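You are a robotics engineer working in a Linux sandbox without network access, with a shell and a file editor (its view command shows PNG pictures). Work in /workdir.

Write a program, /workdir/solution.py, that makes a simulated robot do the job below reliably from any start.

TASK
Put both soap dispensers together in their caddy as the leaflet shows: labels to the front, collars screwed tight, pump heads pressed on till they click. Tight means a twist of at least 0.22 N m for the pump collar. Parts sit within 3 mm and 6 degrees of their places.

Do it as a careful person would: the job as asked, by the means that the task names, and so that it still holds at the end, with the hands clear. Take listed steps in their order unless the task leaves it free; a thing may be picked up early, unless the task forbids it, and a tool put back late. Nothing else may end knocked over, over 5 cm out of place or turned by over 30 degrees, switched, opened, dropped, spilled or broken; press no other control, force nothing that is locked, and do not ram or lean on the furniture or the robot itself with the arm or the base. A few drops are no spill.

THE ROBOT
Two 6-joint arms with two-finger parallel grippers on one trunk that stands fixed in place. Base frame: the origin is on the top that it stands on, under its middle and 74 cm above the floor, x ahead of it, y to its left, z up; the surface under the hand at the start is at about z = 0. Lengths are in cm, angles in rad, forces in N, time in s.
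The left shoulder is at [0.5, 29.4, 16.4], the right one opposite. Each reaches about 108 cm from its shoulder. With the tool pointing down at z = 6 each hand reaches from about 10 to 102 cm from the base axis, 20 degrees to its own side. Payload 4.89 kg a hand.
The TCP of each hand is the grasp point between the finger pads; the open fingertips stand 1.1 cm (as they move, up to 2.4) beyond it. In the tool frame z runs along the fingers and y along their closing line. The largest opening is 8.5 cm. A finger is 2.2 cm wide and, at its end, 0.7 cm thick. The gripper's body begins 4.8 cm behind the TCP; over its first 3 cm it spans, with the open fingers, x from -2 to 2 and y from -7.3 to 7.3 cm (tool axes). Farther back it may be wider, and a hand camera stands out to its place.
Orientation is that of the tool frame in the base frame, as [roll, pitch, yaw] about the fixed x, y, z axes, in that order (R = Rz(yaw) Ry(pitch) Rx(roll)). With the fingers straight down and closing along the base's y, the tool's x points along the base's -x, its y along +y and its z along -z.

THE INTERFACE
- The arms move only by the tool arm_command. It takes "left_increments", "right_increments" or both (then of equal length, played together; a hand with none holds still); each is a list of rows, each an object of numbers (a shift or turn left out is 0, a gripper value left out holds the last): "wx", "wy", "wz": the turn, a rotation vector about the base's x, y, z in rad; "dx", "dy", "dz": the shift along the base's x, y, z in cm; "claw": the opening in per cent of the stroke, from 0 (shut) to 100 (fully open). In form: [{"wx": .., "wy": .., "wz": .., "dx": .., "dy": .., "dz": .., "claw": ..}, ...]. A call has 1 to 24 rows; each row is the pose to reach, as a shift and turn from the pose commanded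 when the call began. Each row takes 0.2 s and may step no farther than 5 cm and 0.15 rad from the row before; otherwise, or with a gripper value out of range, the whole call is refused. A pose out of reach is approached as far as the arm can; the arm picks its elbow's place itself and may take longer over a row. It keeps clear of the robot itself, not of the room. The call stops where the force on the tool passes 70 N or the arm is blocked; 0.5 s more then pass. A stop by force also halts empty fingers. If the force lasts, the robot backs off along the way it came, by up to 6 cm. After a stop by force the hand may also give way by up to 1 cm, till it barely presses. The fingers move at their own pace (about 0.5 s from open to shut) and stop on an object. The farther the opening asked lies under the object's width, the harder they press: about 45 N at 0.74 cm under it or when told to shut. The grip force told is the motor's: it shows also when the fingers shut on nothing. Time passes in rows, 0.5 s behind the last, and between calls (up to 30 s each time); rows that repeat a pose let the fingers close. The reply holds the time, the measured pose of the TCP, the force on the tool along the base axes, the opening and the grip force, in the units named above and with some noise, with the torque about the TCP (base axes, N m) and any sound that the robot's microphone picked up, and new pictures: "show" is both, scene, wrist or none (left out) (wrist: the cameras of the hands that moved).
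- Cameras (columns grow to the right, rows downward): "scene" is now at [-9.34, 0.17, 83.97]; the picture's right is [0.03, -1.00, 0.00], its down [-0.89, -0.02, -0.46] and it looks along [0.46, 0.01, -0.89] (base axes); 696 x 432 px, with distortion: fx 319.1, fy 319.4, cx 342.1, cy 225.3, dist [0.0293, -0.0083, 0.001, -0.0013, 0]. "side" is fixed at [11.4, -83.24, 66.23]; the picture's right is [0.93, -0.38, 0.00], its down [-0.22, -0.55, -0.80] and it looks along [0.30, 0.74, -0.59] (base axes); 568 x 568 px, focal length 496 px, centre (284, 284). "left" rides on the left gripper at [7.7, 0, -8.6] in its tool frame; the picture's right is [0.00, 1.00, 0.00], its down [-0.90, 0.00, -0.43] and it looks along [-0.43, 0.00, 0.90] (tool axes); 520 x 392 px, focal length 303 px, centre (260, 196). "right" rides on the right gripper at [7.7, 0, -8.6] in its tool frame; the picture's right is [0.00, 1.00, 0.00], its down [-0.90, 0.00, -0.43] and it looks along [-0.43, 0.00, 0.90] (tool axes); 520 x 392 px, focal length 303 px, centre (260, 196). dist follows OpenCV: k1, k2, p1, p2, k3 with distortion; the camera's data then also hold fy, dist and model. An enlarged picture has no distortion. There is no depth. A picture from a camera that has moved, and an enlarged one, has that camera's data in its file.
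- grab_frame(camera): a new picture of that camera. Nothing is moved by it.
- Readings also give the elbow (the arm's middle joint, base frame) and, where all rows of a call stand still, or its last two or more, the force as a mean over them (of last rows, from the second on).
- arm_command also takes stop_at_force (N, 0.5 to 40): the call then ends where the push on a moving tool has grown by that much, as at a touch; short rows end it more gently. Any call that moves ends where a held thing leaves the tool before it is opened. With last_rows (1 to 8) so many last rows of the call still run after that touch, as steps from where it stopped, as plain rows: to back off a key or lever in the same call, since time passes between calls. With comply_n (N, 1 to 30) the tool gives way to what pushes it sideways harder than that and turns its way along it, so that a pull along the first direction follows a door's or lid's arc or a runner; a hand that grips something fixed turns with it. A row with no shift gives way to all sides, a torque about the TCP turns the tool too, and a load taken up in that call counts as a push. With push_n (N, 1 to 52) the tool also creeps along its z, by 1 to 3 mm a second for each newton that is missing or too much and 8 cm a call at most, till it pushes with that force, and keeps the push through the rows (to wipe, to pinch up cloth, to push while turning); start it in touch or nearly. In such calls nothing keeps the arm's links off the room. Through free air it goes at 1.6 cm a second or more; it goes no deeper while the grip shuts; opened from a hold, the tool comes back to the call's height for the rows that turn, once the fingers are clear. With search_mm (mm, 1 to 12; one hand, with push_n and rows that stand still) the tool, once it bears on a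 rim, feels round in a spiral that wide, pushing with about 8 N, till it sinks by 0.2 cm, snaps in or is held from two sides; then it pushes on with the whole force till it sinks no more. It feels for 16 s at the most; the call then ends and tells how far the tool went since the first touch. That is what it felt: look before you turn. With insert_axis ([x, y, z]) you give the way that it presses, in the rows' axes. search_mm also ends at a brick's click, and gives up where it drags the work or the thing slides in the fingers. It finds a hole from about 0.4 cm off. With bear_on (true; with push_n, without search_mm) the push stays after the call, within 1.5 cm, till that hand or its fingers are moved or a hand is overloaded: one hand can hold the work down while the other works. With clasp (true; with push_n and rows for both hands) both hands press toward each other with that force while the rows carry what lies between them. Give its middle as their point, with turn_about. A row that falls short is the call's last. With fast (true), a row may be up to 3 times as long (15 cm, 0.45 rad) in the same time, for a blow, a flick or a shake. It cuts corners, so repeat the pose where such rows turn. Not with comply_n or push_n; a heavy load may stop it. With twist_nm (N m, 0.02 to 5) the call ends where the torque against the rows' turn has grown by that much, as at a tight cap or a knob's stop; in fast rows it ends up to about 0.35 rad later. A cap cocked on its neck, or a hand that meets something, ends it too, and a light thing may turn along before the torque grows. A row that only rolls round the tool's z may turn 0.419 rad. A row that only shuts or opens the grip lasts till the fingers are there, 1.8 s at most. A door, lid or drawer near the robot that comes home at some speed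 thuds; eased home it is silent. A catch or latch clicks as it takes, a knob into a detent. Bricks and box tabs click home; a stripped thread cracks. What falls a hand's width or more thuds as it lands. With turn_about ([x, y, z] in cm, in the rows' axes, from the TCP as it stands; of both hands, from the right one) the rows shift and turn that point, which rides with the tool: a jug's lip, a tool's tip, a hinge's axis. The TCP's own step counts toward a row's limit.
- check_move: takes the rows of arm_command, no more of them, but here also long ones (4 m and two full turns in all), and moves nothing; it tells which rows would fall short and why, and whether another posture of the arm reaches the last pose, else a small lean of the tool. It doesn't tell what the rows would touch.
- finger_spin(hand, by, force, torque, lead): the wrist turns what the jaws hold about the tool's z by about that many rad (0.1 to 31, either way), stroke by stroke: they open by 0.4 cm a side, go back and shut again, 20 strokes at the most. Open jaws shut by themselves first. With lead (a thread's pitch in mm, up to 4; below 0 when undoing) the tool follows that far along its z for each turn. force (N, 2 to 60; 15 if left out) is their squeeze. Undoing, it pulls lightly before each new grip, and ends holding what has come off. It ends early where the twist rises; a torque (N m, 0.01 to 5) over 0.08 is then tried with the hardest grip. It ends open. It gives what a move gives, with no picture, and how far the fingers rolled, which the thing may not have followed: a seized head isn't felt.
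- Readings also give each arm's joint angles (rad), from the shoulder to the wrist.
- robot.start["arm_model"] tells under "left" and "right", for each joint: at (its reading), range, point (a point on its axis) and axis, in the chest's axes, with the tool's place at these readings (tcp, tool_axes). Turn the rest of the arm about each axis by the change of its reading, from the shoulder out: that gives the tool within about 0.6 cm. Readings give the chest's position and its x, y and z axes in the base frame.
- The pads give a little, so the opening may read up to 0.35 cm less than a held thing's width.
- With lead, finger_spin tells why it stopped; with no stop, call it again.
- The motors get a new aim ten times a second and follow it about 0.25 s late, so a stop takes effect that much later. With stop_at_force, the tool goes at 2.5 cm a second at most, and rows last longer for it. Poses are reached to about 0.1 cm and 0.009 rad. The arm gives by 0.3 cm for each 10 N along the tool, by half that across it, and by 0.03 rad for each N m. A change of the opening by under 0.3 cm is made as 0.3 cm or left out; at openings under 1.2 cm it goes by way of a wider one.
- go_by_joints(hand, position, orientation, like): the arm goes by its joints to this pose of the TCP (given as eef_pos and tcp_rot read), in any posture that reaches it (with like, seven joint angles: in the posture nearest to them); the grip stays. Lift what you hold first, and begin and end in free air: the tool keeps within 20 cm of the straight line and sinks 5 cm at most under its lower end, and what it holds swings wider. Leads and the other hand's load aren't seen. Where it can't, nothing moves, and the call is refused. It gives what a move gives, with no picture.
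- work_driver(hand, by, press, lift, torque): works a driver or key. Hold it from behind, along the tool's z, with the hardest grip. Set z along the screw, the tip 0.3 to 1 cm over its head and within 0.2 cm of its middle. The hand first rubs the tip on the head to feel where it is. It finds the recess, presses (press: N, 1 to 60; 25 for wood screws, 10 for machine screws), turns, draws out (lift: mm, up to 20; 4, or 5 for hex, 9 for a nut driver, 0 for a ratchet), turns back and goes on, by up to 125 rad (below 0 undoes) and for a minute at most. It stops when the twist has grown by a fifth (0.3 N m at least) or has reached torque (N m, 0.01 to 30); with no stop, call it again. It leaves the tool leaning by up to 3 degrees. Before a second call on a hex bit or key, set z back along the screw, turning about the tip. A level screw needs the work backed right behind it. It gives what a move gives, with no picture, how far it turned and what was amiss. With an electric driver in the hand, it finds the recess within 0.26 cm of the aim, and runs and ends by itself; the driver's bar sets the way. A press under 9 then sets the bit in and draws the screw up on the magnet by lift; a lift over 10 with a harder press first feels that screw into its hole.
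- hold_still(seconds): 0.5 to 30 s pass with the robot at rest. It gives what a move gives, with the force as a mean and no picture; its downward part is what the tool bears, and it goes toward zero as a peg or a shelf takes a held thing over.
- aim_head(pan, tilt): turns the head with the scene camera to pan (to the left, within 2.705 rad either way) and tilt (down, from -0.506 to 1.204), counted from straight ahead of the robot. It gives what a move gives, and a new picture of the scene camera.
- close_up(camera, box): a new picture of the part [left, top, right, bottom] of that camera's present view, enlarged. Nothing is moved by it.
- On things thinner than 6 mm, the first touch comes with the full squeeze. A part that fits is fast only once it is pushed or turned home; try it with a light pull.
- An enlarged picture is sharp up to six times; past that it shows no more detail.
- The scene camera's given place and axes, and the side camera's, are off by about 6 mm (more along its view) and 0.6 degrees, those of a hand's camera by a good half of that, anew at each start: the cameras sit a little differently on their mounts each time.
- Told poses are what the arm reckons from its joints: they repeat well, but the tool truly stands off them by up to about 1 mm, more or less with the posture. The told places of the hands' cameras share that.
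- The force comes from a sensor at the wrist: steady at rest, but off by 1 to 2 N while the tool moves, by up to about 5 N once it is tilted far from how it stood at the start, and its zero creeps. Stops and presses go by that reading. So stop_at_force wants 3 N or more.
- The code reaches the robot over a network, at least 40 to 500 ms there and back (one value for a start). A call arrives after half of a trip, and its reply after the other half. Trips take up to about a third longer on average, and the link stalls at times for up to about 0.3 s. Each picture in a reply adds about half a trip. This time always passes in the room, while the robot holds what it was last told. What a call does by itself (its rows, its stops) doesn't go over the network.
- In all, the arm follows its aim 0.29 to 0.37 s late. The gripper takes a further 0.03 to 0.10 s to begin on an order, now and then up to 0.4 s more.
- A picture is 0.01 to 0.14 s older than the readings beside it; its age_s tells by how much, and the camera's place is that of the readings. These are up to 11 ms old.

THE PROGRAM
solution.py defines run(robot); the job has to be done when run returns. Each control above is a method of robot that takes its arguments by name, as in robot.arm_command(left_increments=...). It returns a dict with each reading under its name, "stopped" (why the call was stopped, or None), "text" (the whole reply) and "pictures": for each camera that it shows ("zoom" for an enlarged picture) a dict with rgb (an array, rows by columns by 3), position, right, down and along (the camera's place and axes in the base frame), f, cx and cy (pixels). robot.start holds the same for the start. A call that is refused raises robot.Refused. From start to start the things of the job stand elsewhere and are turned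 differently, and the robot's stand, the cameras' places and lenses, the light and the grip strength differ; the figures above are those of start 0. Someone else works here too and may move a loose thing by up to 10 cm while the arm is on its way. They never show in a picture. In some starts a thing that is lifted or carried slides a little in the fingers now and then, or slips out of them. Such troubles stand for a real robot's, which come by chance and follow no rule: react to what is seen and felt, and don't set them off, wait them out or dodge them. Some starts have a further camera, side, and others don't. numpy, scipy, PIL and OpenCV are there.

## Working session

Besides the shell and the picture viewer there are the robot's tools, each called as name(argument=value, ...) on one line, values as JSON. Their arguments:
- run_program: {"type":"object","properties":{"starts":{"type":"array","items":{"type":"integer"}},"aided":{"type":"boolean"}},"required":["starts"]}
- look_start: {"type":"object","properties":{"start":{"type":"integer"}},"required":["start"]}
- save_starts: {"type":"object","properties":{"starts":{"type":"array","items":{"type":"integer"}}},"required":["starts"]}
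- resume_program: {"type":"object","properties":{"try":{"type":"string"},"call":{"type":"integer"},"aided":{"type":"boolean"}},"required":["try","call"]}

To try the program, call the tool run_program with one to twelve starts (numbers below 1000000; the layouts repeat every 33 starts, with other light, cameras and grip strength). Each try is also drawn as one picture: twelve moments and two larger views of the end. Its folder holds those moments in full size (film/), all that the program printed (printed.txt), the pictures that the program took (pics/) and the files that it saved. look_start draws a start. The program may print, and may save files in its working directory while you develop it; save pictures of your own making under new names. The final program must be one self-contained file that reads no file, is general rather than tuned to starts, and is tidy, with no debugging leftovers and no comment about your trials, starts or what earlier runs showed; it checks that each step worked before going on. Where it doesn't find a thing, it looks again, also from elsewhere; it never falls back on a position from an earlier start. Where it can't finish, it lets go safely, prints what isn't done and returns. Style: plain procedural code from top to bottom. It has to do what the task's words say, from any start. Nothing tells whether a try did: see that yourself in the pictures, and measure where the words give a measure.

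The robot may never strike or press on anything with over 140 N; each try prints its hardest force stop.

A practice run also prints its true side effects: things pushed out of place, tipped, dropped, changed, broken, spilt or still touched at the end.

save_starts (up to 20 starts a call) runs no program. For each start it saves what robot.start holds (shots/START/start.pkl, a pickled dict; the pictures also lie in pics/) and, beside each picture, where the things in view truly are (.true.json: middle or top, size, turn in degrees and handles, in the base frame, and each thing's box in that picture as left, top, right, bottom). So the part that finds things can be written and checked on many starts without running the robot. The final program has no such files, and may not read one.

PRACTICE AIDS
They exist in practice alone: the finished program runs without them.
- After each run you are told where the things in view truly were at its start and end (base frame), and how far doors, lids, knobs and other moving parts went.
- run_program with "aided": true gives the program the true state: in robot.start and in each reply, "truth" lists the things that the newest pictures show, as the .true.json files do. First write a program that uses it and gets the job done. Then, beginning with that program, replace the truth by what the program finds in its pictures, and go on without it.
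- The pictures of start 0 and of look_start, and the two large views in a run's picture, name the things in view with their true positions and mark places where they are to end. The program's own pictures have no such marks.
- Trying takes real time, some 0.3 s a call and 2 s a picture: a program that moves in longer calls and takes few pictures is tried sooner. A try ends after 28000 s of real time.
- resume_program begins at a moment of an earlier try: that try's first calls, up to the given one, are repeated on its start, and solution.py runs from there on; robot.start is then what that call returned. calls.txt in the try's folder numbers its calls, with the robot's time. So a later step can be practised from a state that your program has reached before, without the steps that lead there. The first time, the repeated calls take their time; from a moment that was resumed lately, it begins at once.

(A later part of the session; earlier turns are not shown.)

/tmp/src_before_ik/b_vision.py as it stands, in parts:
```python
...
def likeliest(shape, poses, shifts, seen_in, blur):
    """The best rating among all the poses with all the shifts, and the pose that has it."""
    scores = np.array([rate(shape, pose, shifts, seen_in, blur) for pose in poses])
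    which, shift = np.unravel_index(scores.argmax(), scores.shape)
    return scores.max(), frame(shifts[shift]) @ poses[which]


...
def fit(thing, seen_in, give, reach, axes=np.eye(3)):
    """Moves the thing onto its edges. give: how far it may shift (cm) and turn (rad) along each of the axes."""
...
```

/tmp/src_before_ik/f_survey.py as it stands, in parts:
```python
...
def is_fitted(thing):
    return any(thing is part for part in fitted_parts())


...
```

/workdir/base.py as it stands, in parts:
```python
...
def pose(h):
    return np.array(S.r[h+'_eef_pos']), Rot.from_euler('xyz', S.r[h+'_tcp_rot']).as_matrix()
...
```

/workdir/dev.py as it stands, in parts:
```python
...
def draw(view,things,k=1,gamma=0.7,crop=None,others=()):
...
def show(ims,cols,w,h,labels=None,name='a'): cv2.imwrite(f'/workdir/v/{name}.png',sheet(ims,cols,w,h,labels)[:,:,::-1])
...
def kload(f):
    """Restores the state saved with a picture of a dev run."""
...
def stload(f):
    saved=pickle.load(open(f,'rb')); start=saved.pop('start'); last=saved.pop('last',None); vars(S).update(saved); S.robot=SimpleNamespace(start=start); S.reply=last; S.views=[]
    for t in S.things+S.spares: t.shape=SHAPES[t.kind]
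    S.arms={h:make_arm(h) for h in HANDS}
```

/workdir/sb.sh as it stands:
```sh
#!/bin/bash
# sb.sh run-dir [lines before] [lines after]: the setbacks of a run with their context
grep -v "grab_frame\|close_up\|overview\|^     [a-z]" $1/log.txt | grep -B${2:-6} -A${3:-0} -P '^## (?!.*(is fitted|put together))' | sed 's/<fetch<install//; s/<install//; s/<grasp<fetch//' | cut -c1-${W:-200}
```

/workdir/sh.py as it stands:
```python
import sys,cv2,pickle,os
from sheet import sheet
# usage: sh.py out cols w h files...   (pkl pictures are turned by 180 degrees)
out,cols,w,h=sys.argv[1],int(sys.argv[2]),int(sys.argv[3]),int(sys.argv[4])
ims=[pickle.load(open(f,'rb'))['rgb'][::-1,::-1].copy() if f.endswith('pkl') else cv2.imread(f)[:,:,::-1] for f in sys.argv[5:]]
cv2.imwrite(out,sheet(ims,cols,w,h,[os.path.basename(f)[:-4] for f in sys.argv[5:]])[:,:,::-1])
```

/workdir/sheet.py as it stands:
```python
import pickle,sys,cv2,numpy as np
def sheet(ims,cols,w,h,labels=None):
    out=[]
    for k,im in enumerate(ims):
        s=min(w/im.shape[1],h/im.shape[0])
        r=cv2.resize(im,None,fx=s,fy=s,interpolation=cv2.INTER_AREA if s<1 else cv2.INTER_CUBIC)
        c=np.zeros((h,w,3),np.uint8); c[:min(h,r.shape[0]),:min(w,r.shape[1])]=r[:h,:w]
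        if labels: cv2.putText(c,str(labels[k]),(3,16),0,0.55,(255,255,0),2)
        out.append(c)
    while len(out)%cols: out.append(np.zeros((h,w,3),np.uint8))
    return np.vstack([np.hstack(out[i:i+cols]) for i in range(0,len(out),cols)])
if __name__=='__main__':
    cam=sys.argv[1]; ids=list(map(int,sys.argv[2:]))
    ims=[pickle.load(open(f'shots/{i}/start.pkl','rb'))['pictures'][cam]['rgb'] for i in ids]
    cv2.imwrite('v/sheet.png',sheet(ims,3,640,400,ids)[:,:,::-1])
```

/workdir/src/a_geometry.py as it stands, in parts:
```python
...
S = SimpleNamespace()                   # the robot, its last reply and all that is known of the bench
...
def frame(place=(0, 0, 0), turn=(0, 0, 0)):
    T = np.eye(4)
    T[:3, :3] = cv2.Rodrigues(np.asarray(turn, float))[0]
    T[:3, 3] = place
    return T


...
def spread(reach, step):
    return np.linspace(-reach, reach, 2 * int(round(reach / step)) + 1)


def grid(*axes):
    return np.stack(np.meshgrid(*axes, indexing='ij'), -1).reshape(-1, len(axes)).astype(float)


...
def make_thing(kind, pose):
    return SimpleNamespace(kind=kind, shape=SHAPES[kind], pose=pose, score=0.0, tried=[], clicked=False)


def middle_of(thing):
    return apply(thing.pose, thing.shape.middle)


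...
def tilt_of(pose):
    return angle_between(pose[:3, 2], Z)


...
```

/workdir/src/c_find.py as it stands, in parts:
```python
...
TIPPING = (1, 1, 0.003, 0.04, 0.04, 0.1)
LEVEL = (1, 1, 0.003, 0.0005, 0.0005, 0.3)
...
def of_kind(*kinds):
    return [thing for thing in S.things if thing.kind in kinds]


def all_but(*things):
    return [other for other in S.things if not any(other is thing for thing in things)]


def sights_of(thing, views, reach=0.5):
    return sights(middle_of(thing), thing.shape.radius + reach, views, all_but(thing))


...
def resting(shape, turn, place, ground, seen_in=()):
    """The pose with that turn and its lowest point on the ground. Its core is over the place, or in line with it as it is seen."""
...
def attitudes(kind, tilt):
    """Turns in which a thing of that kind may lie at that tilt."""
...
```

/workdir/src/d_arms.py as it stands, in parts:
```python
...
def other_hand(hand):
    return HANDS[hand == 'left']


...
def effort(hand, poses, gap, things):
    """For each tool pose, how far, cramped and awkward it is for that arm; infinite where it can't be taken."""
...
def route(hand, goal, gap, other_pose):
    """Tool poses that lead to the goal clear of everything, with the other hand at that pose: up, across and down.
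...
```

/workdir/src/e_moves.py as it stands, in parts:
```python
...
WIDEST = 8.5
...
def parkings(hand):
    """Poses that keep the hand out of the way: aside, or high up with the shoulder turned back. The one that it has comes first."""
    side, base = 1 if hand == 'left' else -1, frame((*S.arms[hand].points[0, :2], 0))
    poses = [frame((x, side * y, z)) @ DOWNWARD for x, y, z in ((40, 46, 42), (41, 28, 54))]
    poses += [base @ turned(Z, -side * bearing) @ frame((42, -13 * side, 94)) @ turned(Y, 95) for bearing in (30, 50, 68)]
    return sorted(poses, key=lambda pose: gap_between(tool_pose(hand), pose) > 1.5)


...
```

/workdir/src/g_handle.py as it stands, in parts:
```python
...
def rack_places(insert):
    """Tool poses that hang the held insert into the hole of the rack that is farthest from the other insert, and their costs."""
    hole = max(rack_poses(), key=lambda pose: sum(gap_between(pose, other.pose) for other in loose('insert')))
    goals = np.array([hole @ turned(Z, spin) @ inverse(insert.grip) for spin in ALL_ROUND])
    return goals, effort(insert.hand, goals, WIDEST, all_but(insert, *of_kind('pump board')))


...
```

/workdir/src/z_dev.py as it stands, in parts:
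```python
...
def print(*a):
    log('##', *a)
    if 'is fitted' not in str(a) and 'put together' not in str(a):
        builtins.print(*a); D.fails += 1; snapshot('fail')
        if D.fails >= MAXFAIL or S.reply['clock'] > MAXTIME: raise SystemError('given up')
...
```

```bash
cd /workdir && ls runs/033_start363/pics | grep "zoom.png" | sort -n | tail -22 | tr '\n' ' '; P=runs/033_start363/pics; python sh.py v/a.png 3 520 392 $P/225_zoom.png $P/228_zoom.png $P/238_zoom.png $P/283_right.png $P/286_right.png $P/292_right.png
```

```text
133_zoom.png 139_zoom.png 142_zoom.png 151_zoom.png 161_zoom.png 162_zoom.png 163_zoom.png 170_zoom.png 173_zoom.png 176_zoom.png 207_zoom.png 216_zoom.png 217_zoom.png 219_zoom.png 225_zoom.png 228_zoom.png 238_zoom.png 239_zoom.png 240_zoom.png 248_zoom.png 471_zoom.png 1004_zoom.png # Notes (dev only)
```

View /workdir/v/a.png

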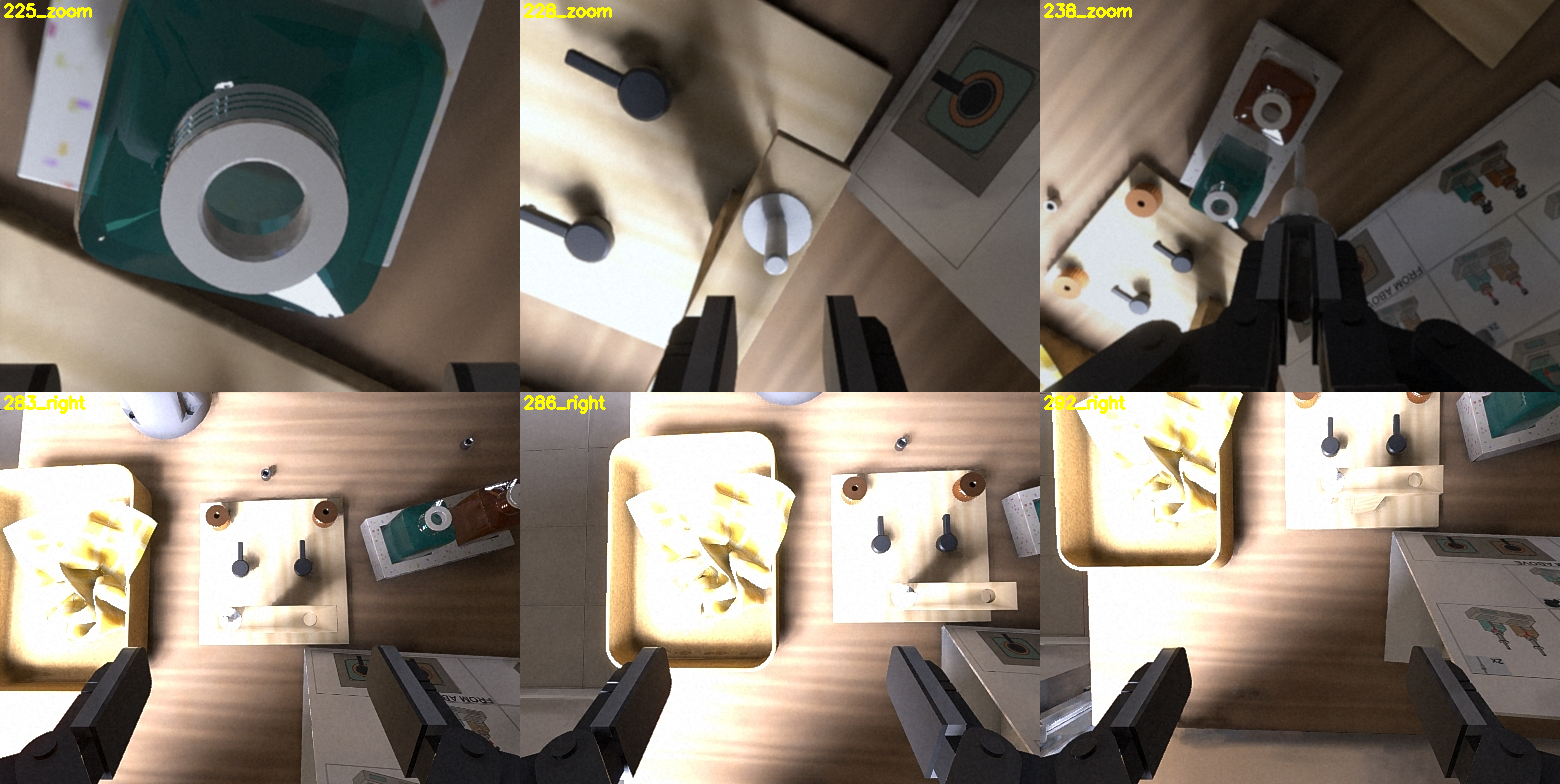

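```bash
cd /workdir && cat > t_sat.py <<'E'
import sys; sys.path.insert(0,'/workdir')
from dev import *
out=[]
seen=set()
for d in sorted(glob.glob('runs/0[12]*_start*')+glob.glob('runs/03*_start*')):
    st=d.split('start')[1]
    if st in seen: continue
    fs=sorted(glob.glob(d+'/pics/0[0-2]?_right.png'))[1:3]; gs=sorted(glob.glob(d+'/pics/0[0-3]?_left.png'))[1:4]
    if len(fs)<2 or len(gs)<2: continue
    seen.add(st)
    f=lambda fs:max((cv2.imread(x).min(2)>245).mean() for x in fs)
    out.append((round(f(fs),3),round(f(gs),3),d))
print(len(out))
for o in sorted(out,key=lambda o:-max(o[:2]))[:16]: print(o)
E
OPENBLAS_NUM_THREADS=1 python t_sat.py
```

```text
91
(np.float64(0.171), np.float64(0.003), 'runs/033_start363')
(np.float64(0.071), np.float64(0.0), 'runs/028_start297')
(np.float64(0.017), np.float64(0.068), 'runs/027_start285')
(np.float64(0.062), np.float64(0.001), 'runs/028_start308')
(np.float64(0.047), np.float64(0.002), 'runs/025_start200')
(np.float64(0.047), np.float64(0.0), 'runs/025_start230')
(np.float64(0.046), np.float64(0.0), 'runs/025_start215')
(np.float64(0.045), np.float64(0.0), 'runs/025_start226')
(np.float64(0.045), np.float64(0.02), 'runs/026_start238')
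(np.float64(0.001), np.float64(0.044), 'runs/020_start3')
(np.float64(0.044), np.float64(0.0), 'runs/025_start224')
(np.float64(0.044), np.float64(0.001), 'runs/030_start358')
(np.float64(0.043), np.float64(0.0), 'runs/026_start240')
(np.float64(0.042), np.float64(0.0), 'runs/027_start279')
(np.float64(0.018), np.float64(0.04), 'runs/026_start251')
(np.float64(0.022), np.float64(0.04), 'runs/032_start337')
```

```bash
cd /workdir && ls runs/032_start343/fail runs/032_start349/fail; W=190 ./sb.sh runs/032_start343 7 | tail -60
```

```text
runs/032_start343/fail:
0197.pkl
0251.pkl
0303.pkl
0340.pkl
0341.pkl
0342.pkl

runs/032_start349/fail:
0177.pkl
0324.pkl
0325.pkl
0326.pkl
188 333s R travel<reach_one<set_down<fetch n6  p[19.75 -4.03  5.82] tilt45 yaw-30 gap2.56 g22 F[ 0.6 -1.7 -0.9]  
189 337s R feel<set_down<fetch<one n15 {'stop_at_force': 4} p[19.8  -3.98  2.46] tilt45 yaw-30 gap2.56 g22 F[ 0.4 -2.  -0.6] STOP stopped in row 15 (right hand): touch 
190 338s R set_gap<let_go<set_down<fetch n1  p[19.8  -3.97  2.45] tilt45 yaw-30 gap3.76 g0 F[ 0.5 -1.8 -1. ]  
191 339s R glide<set_down<fetch<one n3  p[23.39 -6.1   6.73] tilt45 yaw-30 gap3.76 g0 F[ 0.1 -1.7 -1.6]  
193 343s R travel<reach_one<inspect<grasp n12  p[22.07 -8.96 15.97] tilt35 yaw11 gap8.53 g0 F[ 0.1 -1.4 -1.1]  
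196 348s R travel<reach_one<inspect<grasp n20  p[28.08 -5.93 13.97] tilt46 yaw-107 gap8.53 g0 F[ 0.6 -1.8 -1.2]  
    recognise head 0.08 at[19.73 -1.52  0.  ] tilt0.0 yaw67 err[-0.35 -0.7   0.1 ] truetilt90 dyaw-84
## the head is not where it was seen
--
242 448s R feel<set_down<fetch<one n15 {'stop_at_force': 4} p[18.78 -1.35  3.25] tilt45 yaw120 gap2.56 g21 F[ 0.7 -1.7 -0.8] STOP stopped in row 15 (right hand): touch 
243 450s R set_gap<let_go<set_down<fetch n1  p[18.78 -1.35  3.25] tilt45 yaw120 gap3.76 g0 F[ 0.7 -1.9 -1.6]  
244 451s R glide<set_down<fetch<one n3  p[20.89 -5.03  7.45] tilt45 yaw120 gap3.76 g0 F[ 0.2 -1.8 -1.7]  
246 455s R travel<reach_one<inspect<grasp n12  p[24.44 -4.83 13.84] tilt24 yaw87 gap8.53 g0 F[ 0.4 -1.1 -0.3]  
249 460s R travel<reach_one<inspect<grasp n20  p[24.53 -1.1  21.92] tilt25 yaw-38 gap8.53 g0 F[ 0.2 -1.1 -1.1]  
250 463s R travel<reach_one<inspect<grasp n10  p[24.45  0.56 14.94] tilt26 yaw-95 gap8.53 g0 F[ 0.6 -1.1 -0.7]  
    recognise head 0.10 at[14.8   2.87  1.7 ] tilt102.4 yaw47 err[ 0.12 -0.18  0.06] truetilt180 dyaw-162
## the head is not where it was seen
--
294 560s L feel<set_down<fetch<one n15 {'stop_at_force': 4} p[18.85  1.84  2.46] tilt45 yaw-120 gap2.60 g22 F[ 0.8 -1.  -0.1] STOP stopped in row 15 (left hand): touch 
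295 561s L set_gap<let_go<set_down<fetch n1  p[18.85  1.84  2.45] tilt45 yaw-120 gap3.80 g0 F[ 0.6 -1.3 -0.6]  
296 562s L glide<set_down<fetch<one n3  p[20.95  5.45  6.7 ] tilt45 yaw-120 gap3.80 g0 F[ 0.3 -1.4 -1.1]  
298 566s L travel<reach_one<inspect<grasp n13  p[23.19  6.52 15.52] tilt24 yaw-87 gap8.48 g0 F[-0.1 -1.2  0.1]  
301 571s L travel<reach_one<inspect<grasp n20  p[23.49  2.8  21.88] tilt25 yaw38 gap8.48 g0 F[ 0.4 -0.8  0.1]  
302 574s L travel<reach_one<inspect<grasp n10  p[23.6   1.13 16.46] tilt25 yaw95 gap8.48 g0 F[ 0.7 -1.3  0.7]  
    recognise head 0.00 at[18.68  1.14  1.4 ] tilt73.4 yaw104 err[ 2.27 -3.31  1.99] truetilt69 dyaw-57
## the head is not where it was seen
--
335 638s L set_gap<take_hold n1  p[42.07 -5.38 14.46] tilt0 yaw-59 gap0.76 g25 F[-0.3  0.1  0.4]  
336 640s L glide<rise<lift<fetch n6  p[42.05 -5.33 27.47] tilt0 yaw-59 gap0.76 g25 F[-0.1 -0.3 -0.1]  
337 641s L glide<lift<fetch<one n2  p[42.04 -5.37 31.44] tilt0 yaw-59 gap0.76 g24 F[ 0.3 -0.2 -0.8]  
338 642s L glide<rise<one<drop n2  p[42.02 -5.37 34.42] tilt0 yaw-59 gap0.76 g25 F[ 0.2  0.2 -0.2]  
    grip [ 0.01  0.09 13.05] axis [-0. -0. -1.] insert 0.39 at[42.08 -5.39 21.37] tilt0.0 yaw-179 err[ 0.08  0.01 -0.03] truetilt0 dyaw-4
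GOT insert 0.39 at[42.08 -5.39 21.37] tilt0.0 yaw-179 err[ 0.08  0.01 -0.03] truetilt0 dyaw-4
    grip [ 0.18  0.1  12.68] axis [-0.01 -0.   -1.  ] insert 0.37 at[42.01 -5.25 21.74] tilt0.6 yaw-179 err[0.04 0.1  0.34] truetilt0 dyaw-4
## no clear way was found
    grip [ 0.18  0.1  12.69] axis [-0.01 -0.   -1.  ] insert 0.37 at[42.01 -5.25 21.73] tilt0.6 yaw-179 err[0.04 0.1  0.33] truetilt0 dyaw-4
## no clear way was found
    grip [ 0.17  0.1  12.69] axis [-0.01 -0.   -1.  ] insert 0.38 at[42.01 -5.25 21.73] tilt0.5 yaw-179 err[0.04 0.09 0.33] truetilt0 dyaw-4
## no clear way was found
```

```bash
cd /workdir && grep -n "RECOVER insert" runs/032_start349/log.txt; awk '/RECOVER insert/{f=1} f' runs/032_start349/log.txt | cut -c1-200 | head -50
```

```text
365:===== RECOVER insert [85]
===== RECOVER insert [85]
308 626s R travel<reach_one<inspect<grasp n13  p[ 38.76 -22.69  21.7 ] tilt43 yaw106 gap8.53 g0 F[-1.9  0.6  0.6]  
309 R close_up look<inspect<grasp<fetch
311 631s R travel<reach_one<inspect<grasp n17  p[ 26.83 -17.44  19.92] tilt36 yaw-4 gap8.53 g0 F[-2.1  1.   1.1]  
312 R close_up look<inspect<grasp<fetch
    recognise insert 0.36 at[ 34.33 -36.28   1.34] tilt84.7 yaw60 err[-0.07  0.06  0.05] truetilt84 dyaw118
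314 648s R travel<hover_over<grasp<fetch n14  p[ 25.76 -21.97   8.4 ] tilt40 yaw-60 gap2.12 g0 F[-2.4  0.5  1.7]  
    plan 3 right cost5.1 gap2.2 directTrue nearFalse p[ 27.78 -25.24   3.74] z[ 0.33 -0.55 -0.77] y[ 0.86  0.51 -0.  ]
315 R close_up look<grasp<fetch<one
    recognise insert 0.33 at[ 34.34 -36.29   1.34] tilt84.7 yaw146 err[-0.07  0.05  0.06] truetilt84 dyaw-156
317 661s R travel<hover_over<grasp<fetch n2  p[ 25.87 -21.98   8.37] tilt40 yaw-59 gap2.12 g0 F[-2.7  0.5  1.4]  
    plan 3 right cost4.7 gap2.2 directTrue nearTrue p[ 27.78 -25.25   3.75] z[ 0.33 -0.55 -0.77] y[ 0.86  0.51 -0.  ]
318 665s R feel<grasp<fetch<one n14 {'stop_at_force': 8} p[ 27.8  -25.2    3.71] tilt39 yaw-59 gap2.12 g0 F[-2.8  1.   1.9]  
319 666s R set_gap<take_hold<grasp<fetch n1  p[ 27.79 -25.19   3.71] tilt40 yaw-59 gap0.76 g41 F[-3.   1.4  2.1]  
320 667s R glide<rise<lift<fetch n1  p[ 27.78 -25.22   4.7 ] tilt40 yaw-59 gap0.76 g41 F[-2.5  0.3  1.4]  
321 668s R glide<lift<fetch<one n2  p[ 26.45 -23.01   7.81] tilt40 yaw-59 gap0.76 g41 F[-1.9  0.3  0.9]  
322 670s R glide<rise<one<drop n2  p[ 26.43 -22.99  10.77] tilt40 yaw-59 gap0.76 g40 F[-2.4  0.2  1. ]  
323 R close_up look<check_grip<one<drop
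    grip [-8.41 -0.12  8.52] axis [ 0.71  0.01 -0.71] insert 0.09 at[ 32.47 -33.26   9.56] tilt84.7 yaw147 err[-0.63  0.88  1.18] truetilt84 dyaw-155
GOT insert 0.09 at[ 32.47 -33.26   9.56] tilt84.7 yaw147 err[-0.63  0.88  1.18] truetilt84 dyaw-155
324 R close_up look<check_grip<set_down<one
    grip [-8.41 -0.12  8.53] axis [ 0.71  0.01 -0.71] insert 0.08 at[ 32.46 -33.26   9.56] tilt84.7 yaw147 err[-0.64  0.88  1.18] truetilt84 dyaw-155
## no clear way was found
325 R close_up look<check_grip<set_down<fetch
    grip [-8.42 -0.1   8.52] axis [ 0.71  0.01 -0.71] insert 0.11 at[ 32.49 -33.26   9.57] tilt84.7 yaw147 err[-0.61  0.88  1.19] truetilt84 dyaw-155
## no clear way was found
326 R close_up look<check_grip<set_down<fetch
    grip [-7.01 -0.08  9.49] axis [ 0.67  0.01 -0.75] insert 0.15 at[ 32.26 -32.84   7.92] tilt81.4 yaw138 err[-0.81  1.26 -0.07] truetilt84 dyaw-164
## no clear way was found
cpu 236
```

```bash
cd /workdir && cat > t_x.py <<'E'
import sys; sys.path.insert(0,'/workdir')
from dev import *
for f in ('runs/032_start343/fail/0340.pkl','runs/032_start349/fail/0324.pkl'):
    stload(f); p=S.held
    print(f,[(t.kind,t.pose[:3,3].round(1),round(t.score,2)) for t in S.things if t.kind in('insert','pump board')], [is_fitted(t) for t in of_kind('insert')])
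    goals,costs=rack_places(p); print(costs.round(1)); hov=frame(12.5*Z)@goals
    e=effort(p.hand,hov,WIDEST,all_but(p)); print(e.round(1))
    print(goals[0]@p.grip)
    for i in np.argsort(e+costs)[:5]:
        o=other_hand(p.hand)
        print(i,[route(p.hand,hov[i],WIDEST,q) is not None for q in parkings(o)])
v=kload('runs/032_start349/k/0323.pkl'); v2=kload('runs/032_start349/k/0326.pkl')
show([draw(v,[]),draw(v2,[S.held])],2,780,588)
E
OPENBLAS_NUM_THREADS=1 python t_x.py
```

```text
runs/032_start343/fail/0340.pkl [('pump board', array([ 34.8, -10.2,  -0. ]), np.float64(0.53)), ('insert', array([42. , -5.4,  1.4]), np.float64(0.51)), ('insert', array([42. , -5.2, 21.7]), np.float64(0.37))] [True, False]
[inf inf inf inf inf inf inf inf inf inf inf inf inf inf inf inf inf inf inf inf inf inf inf inf]
[inf inf inf inf inf inf inf inf inf inf inf inf inf inf inf inf inf inf inf inf inf inf inf inf]
[[-0.999  0.043  0.    42.068]
 [-0.043 -0.999  0.    -5.409]
 [ 0.     0.     1.     1.399]
 [ 0.     0.     0.     1.   ]]
0 [False, False, False, False, False]
1 [False, False, False, False, False]
2 [False, False, False, False, False]
3 [False, False, False, False, False]
4 [False, False, False, False, False]
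runs/032_start349/fail/0324.pkl [('pump board', array([ 35.2, -25. ,   0. ]), np.float64(0.61)), ('insert', array([ 42.8, -20.7,   1.4]), np.float64(0.42)), ('insert', array([ 32.5, -33.3,   9.6]), np.float64(0.08))] [True, False]
[inf inf inf inf inf inf inf inf inf inf inf inf inf inf inf inf inf inf inf inf inf inf inf inf]
[inf inf inf inf inf inf inf inf inf inf inf inf inf inf inf inf inf inf inf inf inf inf inf inf]
[[ -1.     -0.019  -0.     42.811]
 [  0.019  -1.     -0.    -20.688]
 [ -0.     -0.      1.      1.401]
 [  0.      0.      0.      1.   ]]
0 [False, False, False, False, False]
1 [False, False, False, False, False]
2 [False, False, False, False, False]
3 [False, False, False, False, False]
4 [False, False, False, False, False]
```

View /workdir/v/a.png

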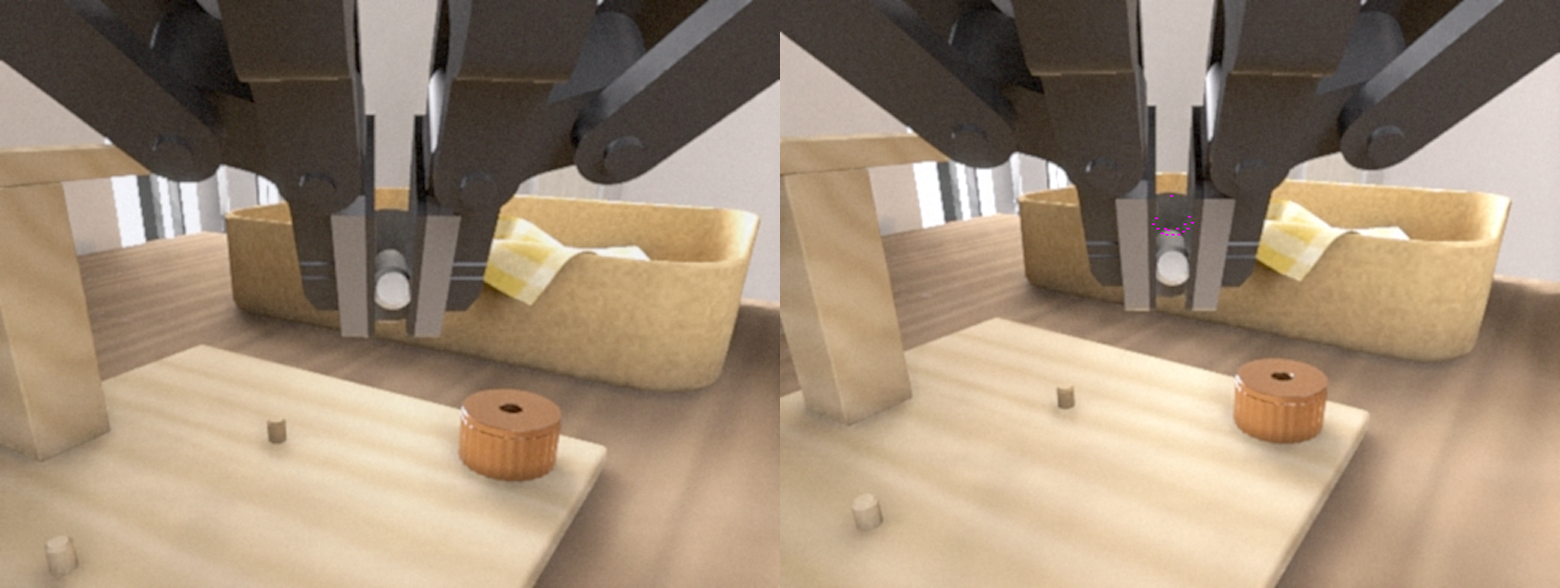

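```bash
cd /workdir && cat t_sv.py; W=170 ./sb.sh runs/032_start333 3 | tail -50
```

```text
import sys; sys.path.insert(0,'/workdir')
from sv import *
for name,views,truth,allt in surveys(*sys.argv[1:]):
    out=[]; t0=time.process_time()
    for kind,total in STOCK.items():
        count = total - len(of_kind(kind))
        found = [thing for thing in find_parts(kind, views, count) if thing.score > 0.13] if count else []
        S.things += found[:count]; o=''
        tr=[t for t in truth if NAMES[t['name']]==kind]; bad=0; n=0
        for i,f in enumerate(found[:count+1]):
            e=[np.linalg.norm(middle_of(f)-t['centre']) for t in tr]
            if e and min(e)<1.2:
                t=tr[np.argmin(e)]; n+=i<count; dt=abs(tilt_of(f.pose)-(t['tilt'] or 0)); dt=min(dt,abs(180-dt)) if kind=='sleeve' else dt
                o+=f"{f.score*100:2.0f}"+(f"(e{min(e):.1f} dt{dt:.0f})" if min(e)>0.35 or dt>8 else '')+' '
            else: o+=f"F{f.score*100:2.0f} "
        if count: out.append(f"{kind[:2]}{'' if n==count else '!!'} {o}")
    print(f'{name:15s}','| '.join(out),f'{time.process_time()-t0:.0f}s',flush=True)
148 243s L travel<hover_over n13  p[24.23 20.63  8.65] tilt0 yaw-44 gap2.84 g0 F[ 0.3 -0.6  1. ]  
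    plan 2 left cost-0.4 gap2.9 directTrue nearFalse p[24.25 20.65  2.7 ] z[-0.  0. -1.] y[ 0.7   0.72 -0.  ]
    recognise sleeve 0.15 at[24.4  20.49  0.  ] tilt0.0 yaw2 err[ 0.1  -0.11 -0.1 ] truetilt90 dyaw71
## the sleeve is not where it was seen
--
176 300s L travel<hover_over n12  p[24.09 20.66  8.69] tilt0 yaw-30 gap2.92 g0 F[-0.3 -0.2  0.4]  
    plan 2 left cost-0.5 gap2.9 directTrue nearFalse p[24.15 20.67  2.7 ] z[-0. -0. -1.] y[ 0.5   0.87 -0.  ]
    recognise sleeve 0.17 at[24.31 20.56  0.  ] tilt0.0 yaw0 err[ 0.01 -0.04 -0.1 ] truetilt90 dyaw69
## the sleeve is not where it was seen
--
204 357s L travel<hover_over n13  p[24.21 20.63  8.66] tilt0 yaw-44 gap2.95 g0 F[-0.4 -0.4  0.4]  
    plan 2 left cost-0.3 gap2.9 directTrue nearFalse p[24.28 20.65  2.7 ] z[-0. -0. -1.] y[ 0.7   0.72 -0.  ]
    recognise sleeve 0.18 at[24.42 20.54  0.  ] tilt0.0 yaw-0 err[ 0.12 -0.06 -0.1 ] truetilt90 dyaw69
## the sleeve is not where it was seen
```

```bash
cd /workdir && cat > t_x.py <<'E'
import sys; sys.path.insert(0,'/workdir')
from dev import *
ims=[]
for n in ('0149','0177','0205'):
    v=kload(f'runs/032_start333/k/{n}.pkl'); 
    tr=[x for x in v.truth if x['name']=='stem sleeve']; 
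    c=min(tr,key=lambda x:np.linalg.norm(np.array(x['centre'])-(24.3,20.6,.7))); print(c, v.why)
    p=min(of_kind('sleeve'),key=lambda t:np.linalg.norm(middle_of(t)-c['centre']))
    print('known',p.pose[:3,3],tilt_of(p.pose),p.score)
    seen=sights_of(p,[v],1.5)
    for tilt in (0,90):
        poses=[resting(p.shape,t,np.array(c['centre']),0,seen) for t in attitudes('sleeve',tilt)]
        sh=grid(spread(1.2,.15),spread(1.2,.15),[0])
        sc,P=likeliest(p.shape,poses,sh,seen,0.075); t=make_thing('sleeve',P); s2=fit(t,seen,TIPPING if tilt else LEVEL,0.05)
        print(tilt,round(sc,2),round(s2,2),middle_of(t),tilt_of(t.pose))
        ims.append(draw(v,[t],2,crop=(np.array(c['centre']),4)))
show(ims,6,260,260)
E
OPENBLAS_NUM_THREADS=1 python t_x.py
```

```text
{'name': 'stem sleeve', 'centre': [24.3, 20.6, 0.7], 'size': [1.4, 1.4, 1.2], 'yaw': 21.0, 'tilt': 90, 'foot_top_z': [-0.3, 1.7]} look<grasp<fetch<one
known [24.249 20.652  0.   ] 0.00012913167639019846 0.24014440874540405
0 0.34 0.13 [24.47  20.583  0.6  ] 0.0002131341214146532
90 0.57 0.22 [24.286 20.608  0.755] 89.9784756828633
{'name': 'stem sleeve', 'centre': [24.3, 20.6, 0.7], 'size': [1.4, 1.4, 1.2], 'yaw': 21.0, 'tilt': 90, 'foot_top_z': [-0.3, 1.7]} look<grasp<fetch<one
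known [24.15  20.666  0.   ] 0.00012600611509382934 0.25689553585470953
0 0.34 0.17 [24.352 20.563  0.6  ] 0.00021558418548874638
90 0.48 0.36 [24.433 20.578  0.755] 89.64654980061734
{'name': 'stem sleeve', 'centre': [24.3, 20.6, 0.7], 'size': [1.4, 1.4, 1.2], 'yaw': 21.0, 'tilt': 90, 'foot_top_z': [-0.3, 1.7]} look<grasp<fetch<one
known [24.283 20.648  0.   ] 0.00011708844900053714 0.229071231724722
0 0.35 0.16 [24.459 20.575  0.6  ] 0.00018688284087217485
90 0.54 0.19 [24.283 20.604  0.755] 91.16587091995471
```

View /workdir/v/a.png

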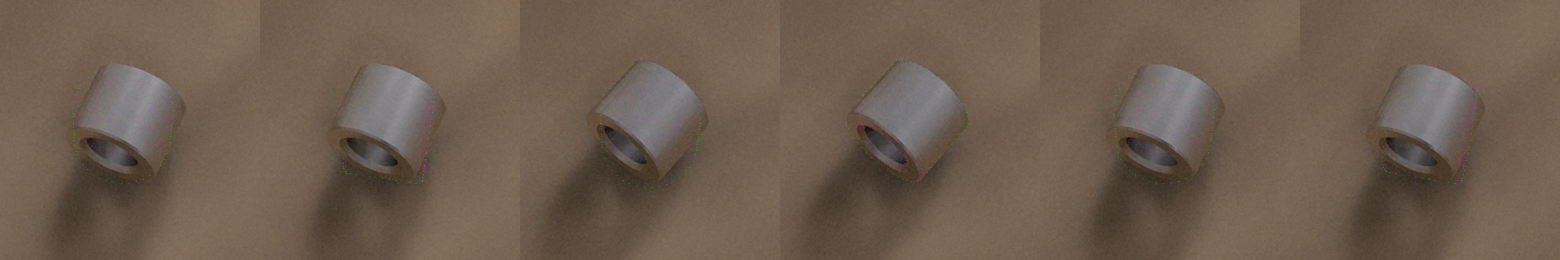

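```bash
cd /workdir && cat > t_rec.py <<'E'
import glob,re,numpy as np
rows=[]
for d in sorted(glob.glob('runs/02[4-9]_start*')+glob.glob('runs/03*_start*')):
    try: L=open(d+'/log.txt').read().split('\n')
    except: continue
    for l in L:
        m=re.match(r'\s+recognise (.*?) (-?[\d.]+) at.*tilt([\d.]+) yaw\S+ err\[(.*?)\] truetilt(\S+)',l)
        if m:
            e=np.linalg.norm([float(x) for x in m[4].split()]); rows.append((m[1],float(m[2]),float(m[3]),float(m[5]),e,d[5:]))
for k in ('amber bottle','green bottle','seal','insert','collar','sleeve','head'):
    r=[x for x in rows if x[0]==k]
    good=sorted(x[1] for x in r if x[4]<0.8); 
    print(k,len(r),'real lowest',np.round(good[:10],2),'| off/false',sorted((x[1],round(x[4],1).item()) for x in r if x[4]>=0.8)[-9:])
E
python t_rec.py
```

```text
amber bottle 181 real lowest [0.19 0.28 0.31 0.32 0.34 0.34 0.35 0.36 0.36 0.36] | off/false [(0.12, 1.9)]
green bottle 195 real lowest [0.27 0.3  0.34 0.35 0.35 0.37 0.38 0.38 0.39 0.39] | off/false [(0.0, 6.9), (0.07, 4.3)]
seal 154 real lowest [0.23 0.36 0.37 0.41 0.41 0.41 0.42 0.43 0.43 0.44] | off/false [(0.01, 8.4), (0.02, 8.2), (0.05, 55.7), (0.06, 15.0), (0.06, 20.9), (0.07, 56.1), (0.08, 15.3), (0.08, 37.7), (0.11, 1.3)]
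insert 140 real lowest [0.15 0.2  0.28 0.29 0.3  0.3  0.31 0.33 0.33 0.34] | off/false [(0.0, 9.1), (0.02, 6.0)]
collar 123 real lowest [0.43 0.43 0.44 0.46 0.51 0.54 0.55 0.56 0.57 0.58] | off/false [(0.0, 5.4), (0.0, 6.3), (0.01, 3.4), (0.01, 8.7), (0.19, 6.2)]
sleeve 132 real lowest [0.15 0.17 0.18 0.27 0.32 0.34 0.35 0.36 0.36 0.36] | off/false [(0.11, 13.2), (0.12, 8.5), (0.12, 15.7), (0.12, 15.8), (0.13, 55.3), (0.15, 31.4), (0.17, 10.8), (0.18, 32.7), (0.34, 22.8)]
head 205 real lowest [0.08 0.1  0.11 0.12 0.12 0.12 0.2  0.21 0.22 0.24] | off/false [(0.01, 51.9), (0.01, 54.3), (0.02, 4.0), (0.03, 12.1), (0.05, 2.8), (0.07, 33.7), (0.07, 39.6), (0.07, 41.4), (0.1, 9.0)]
```

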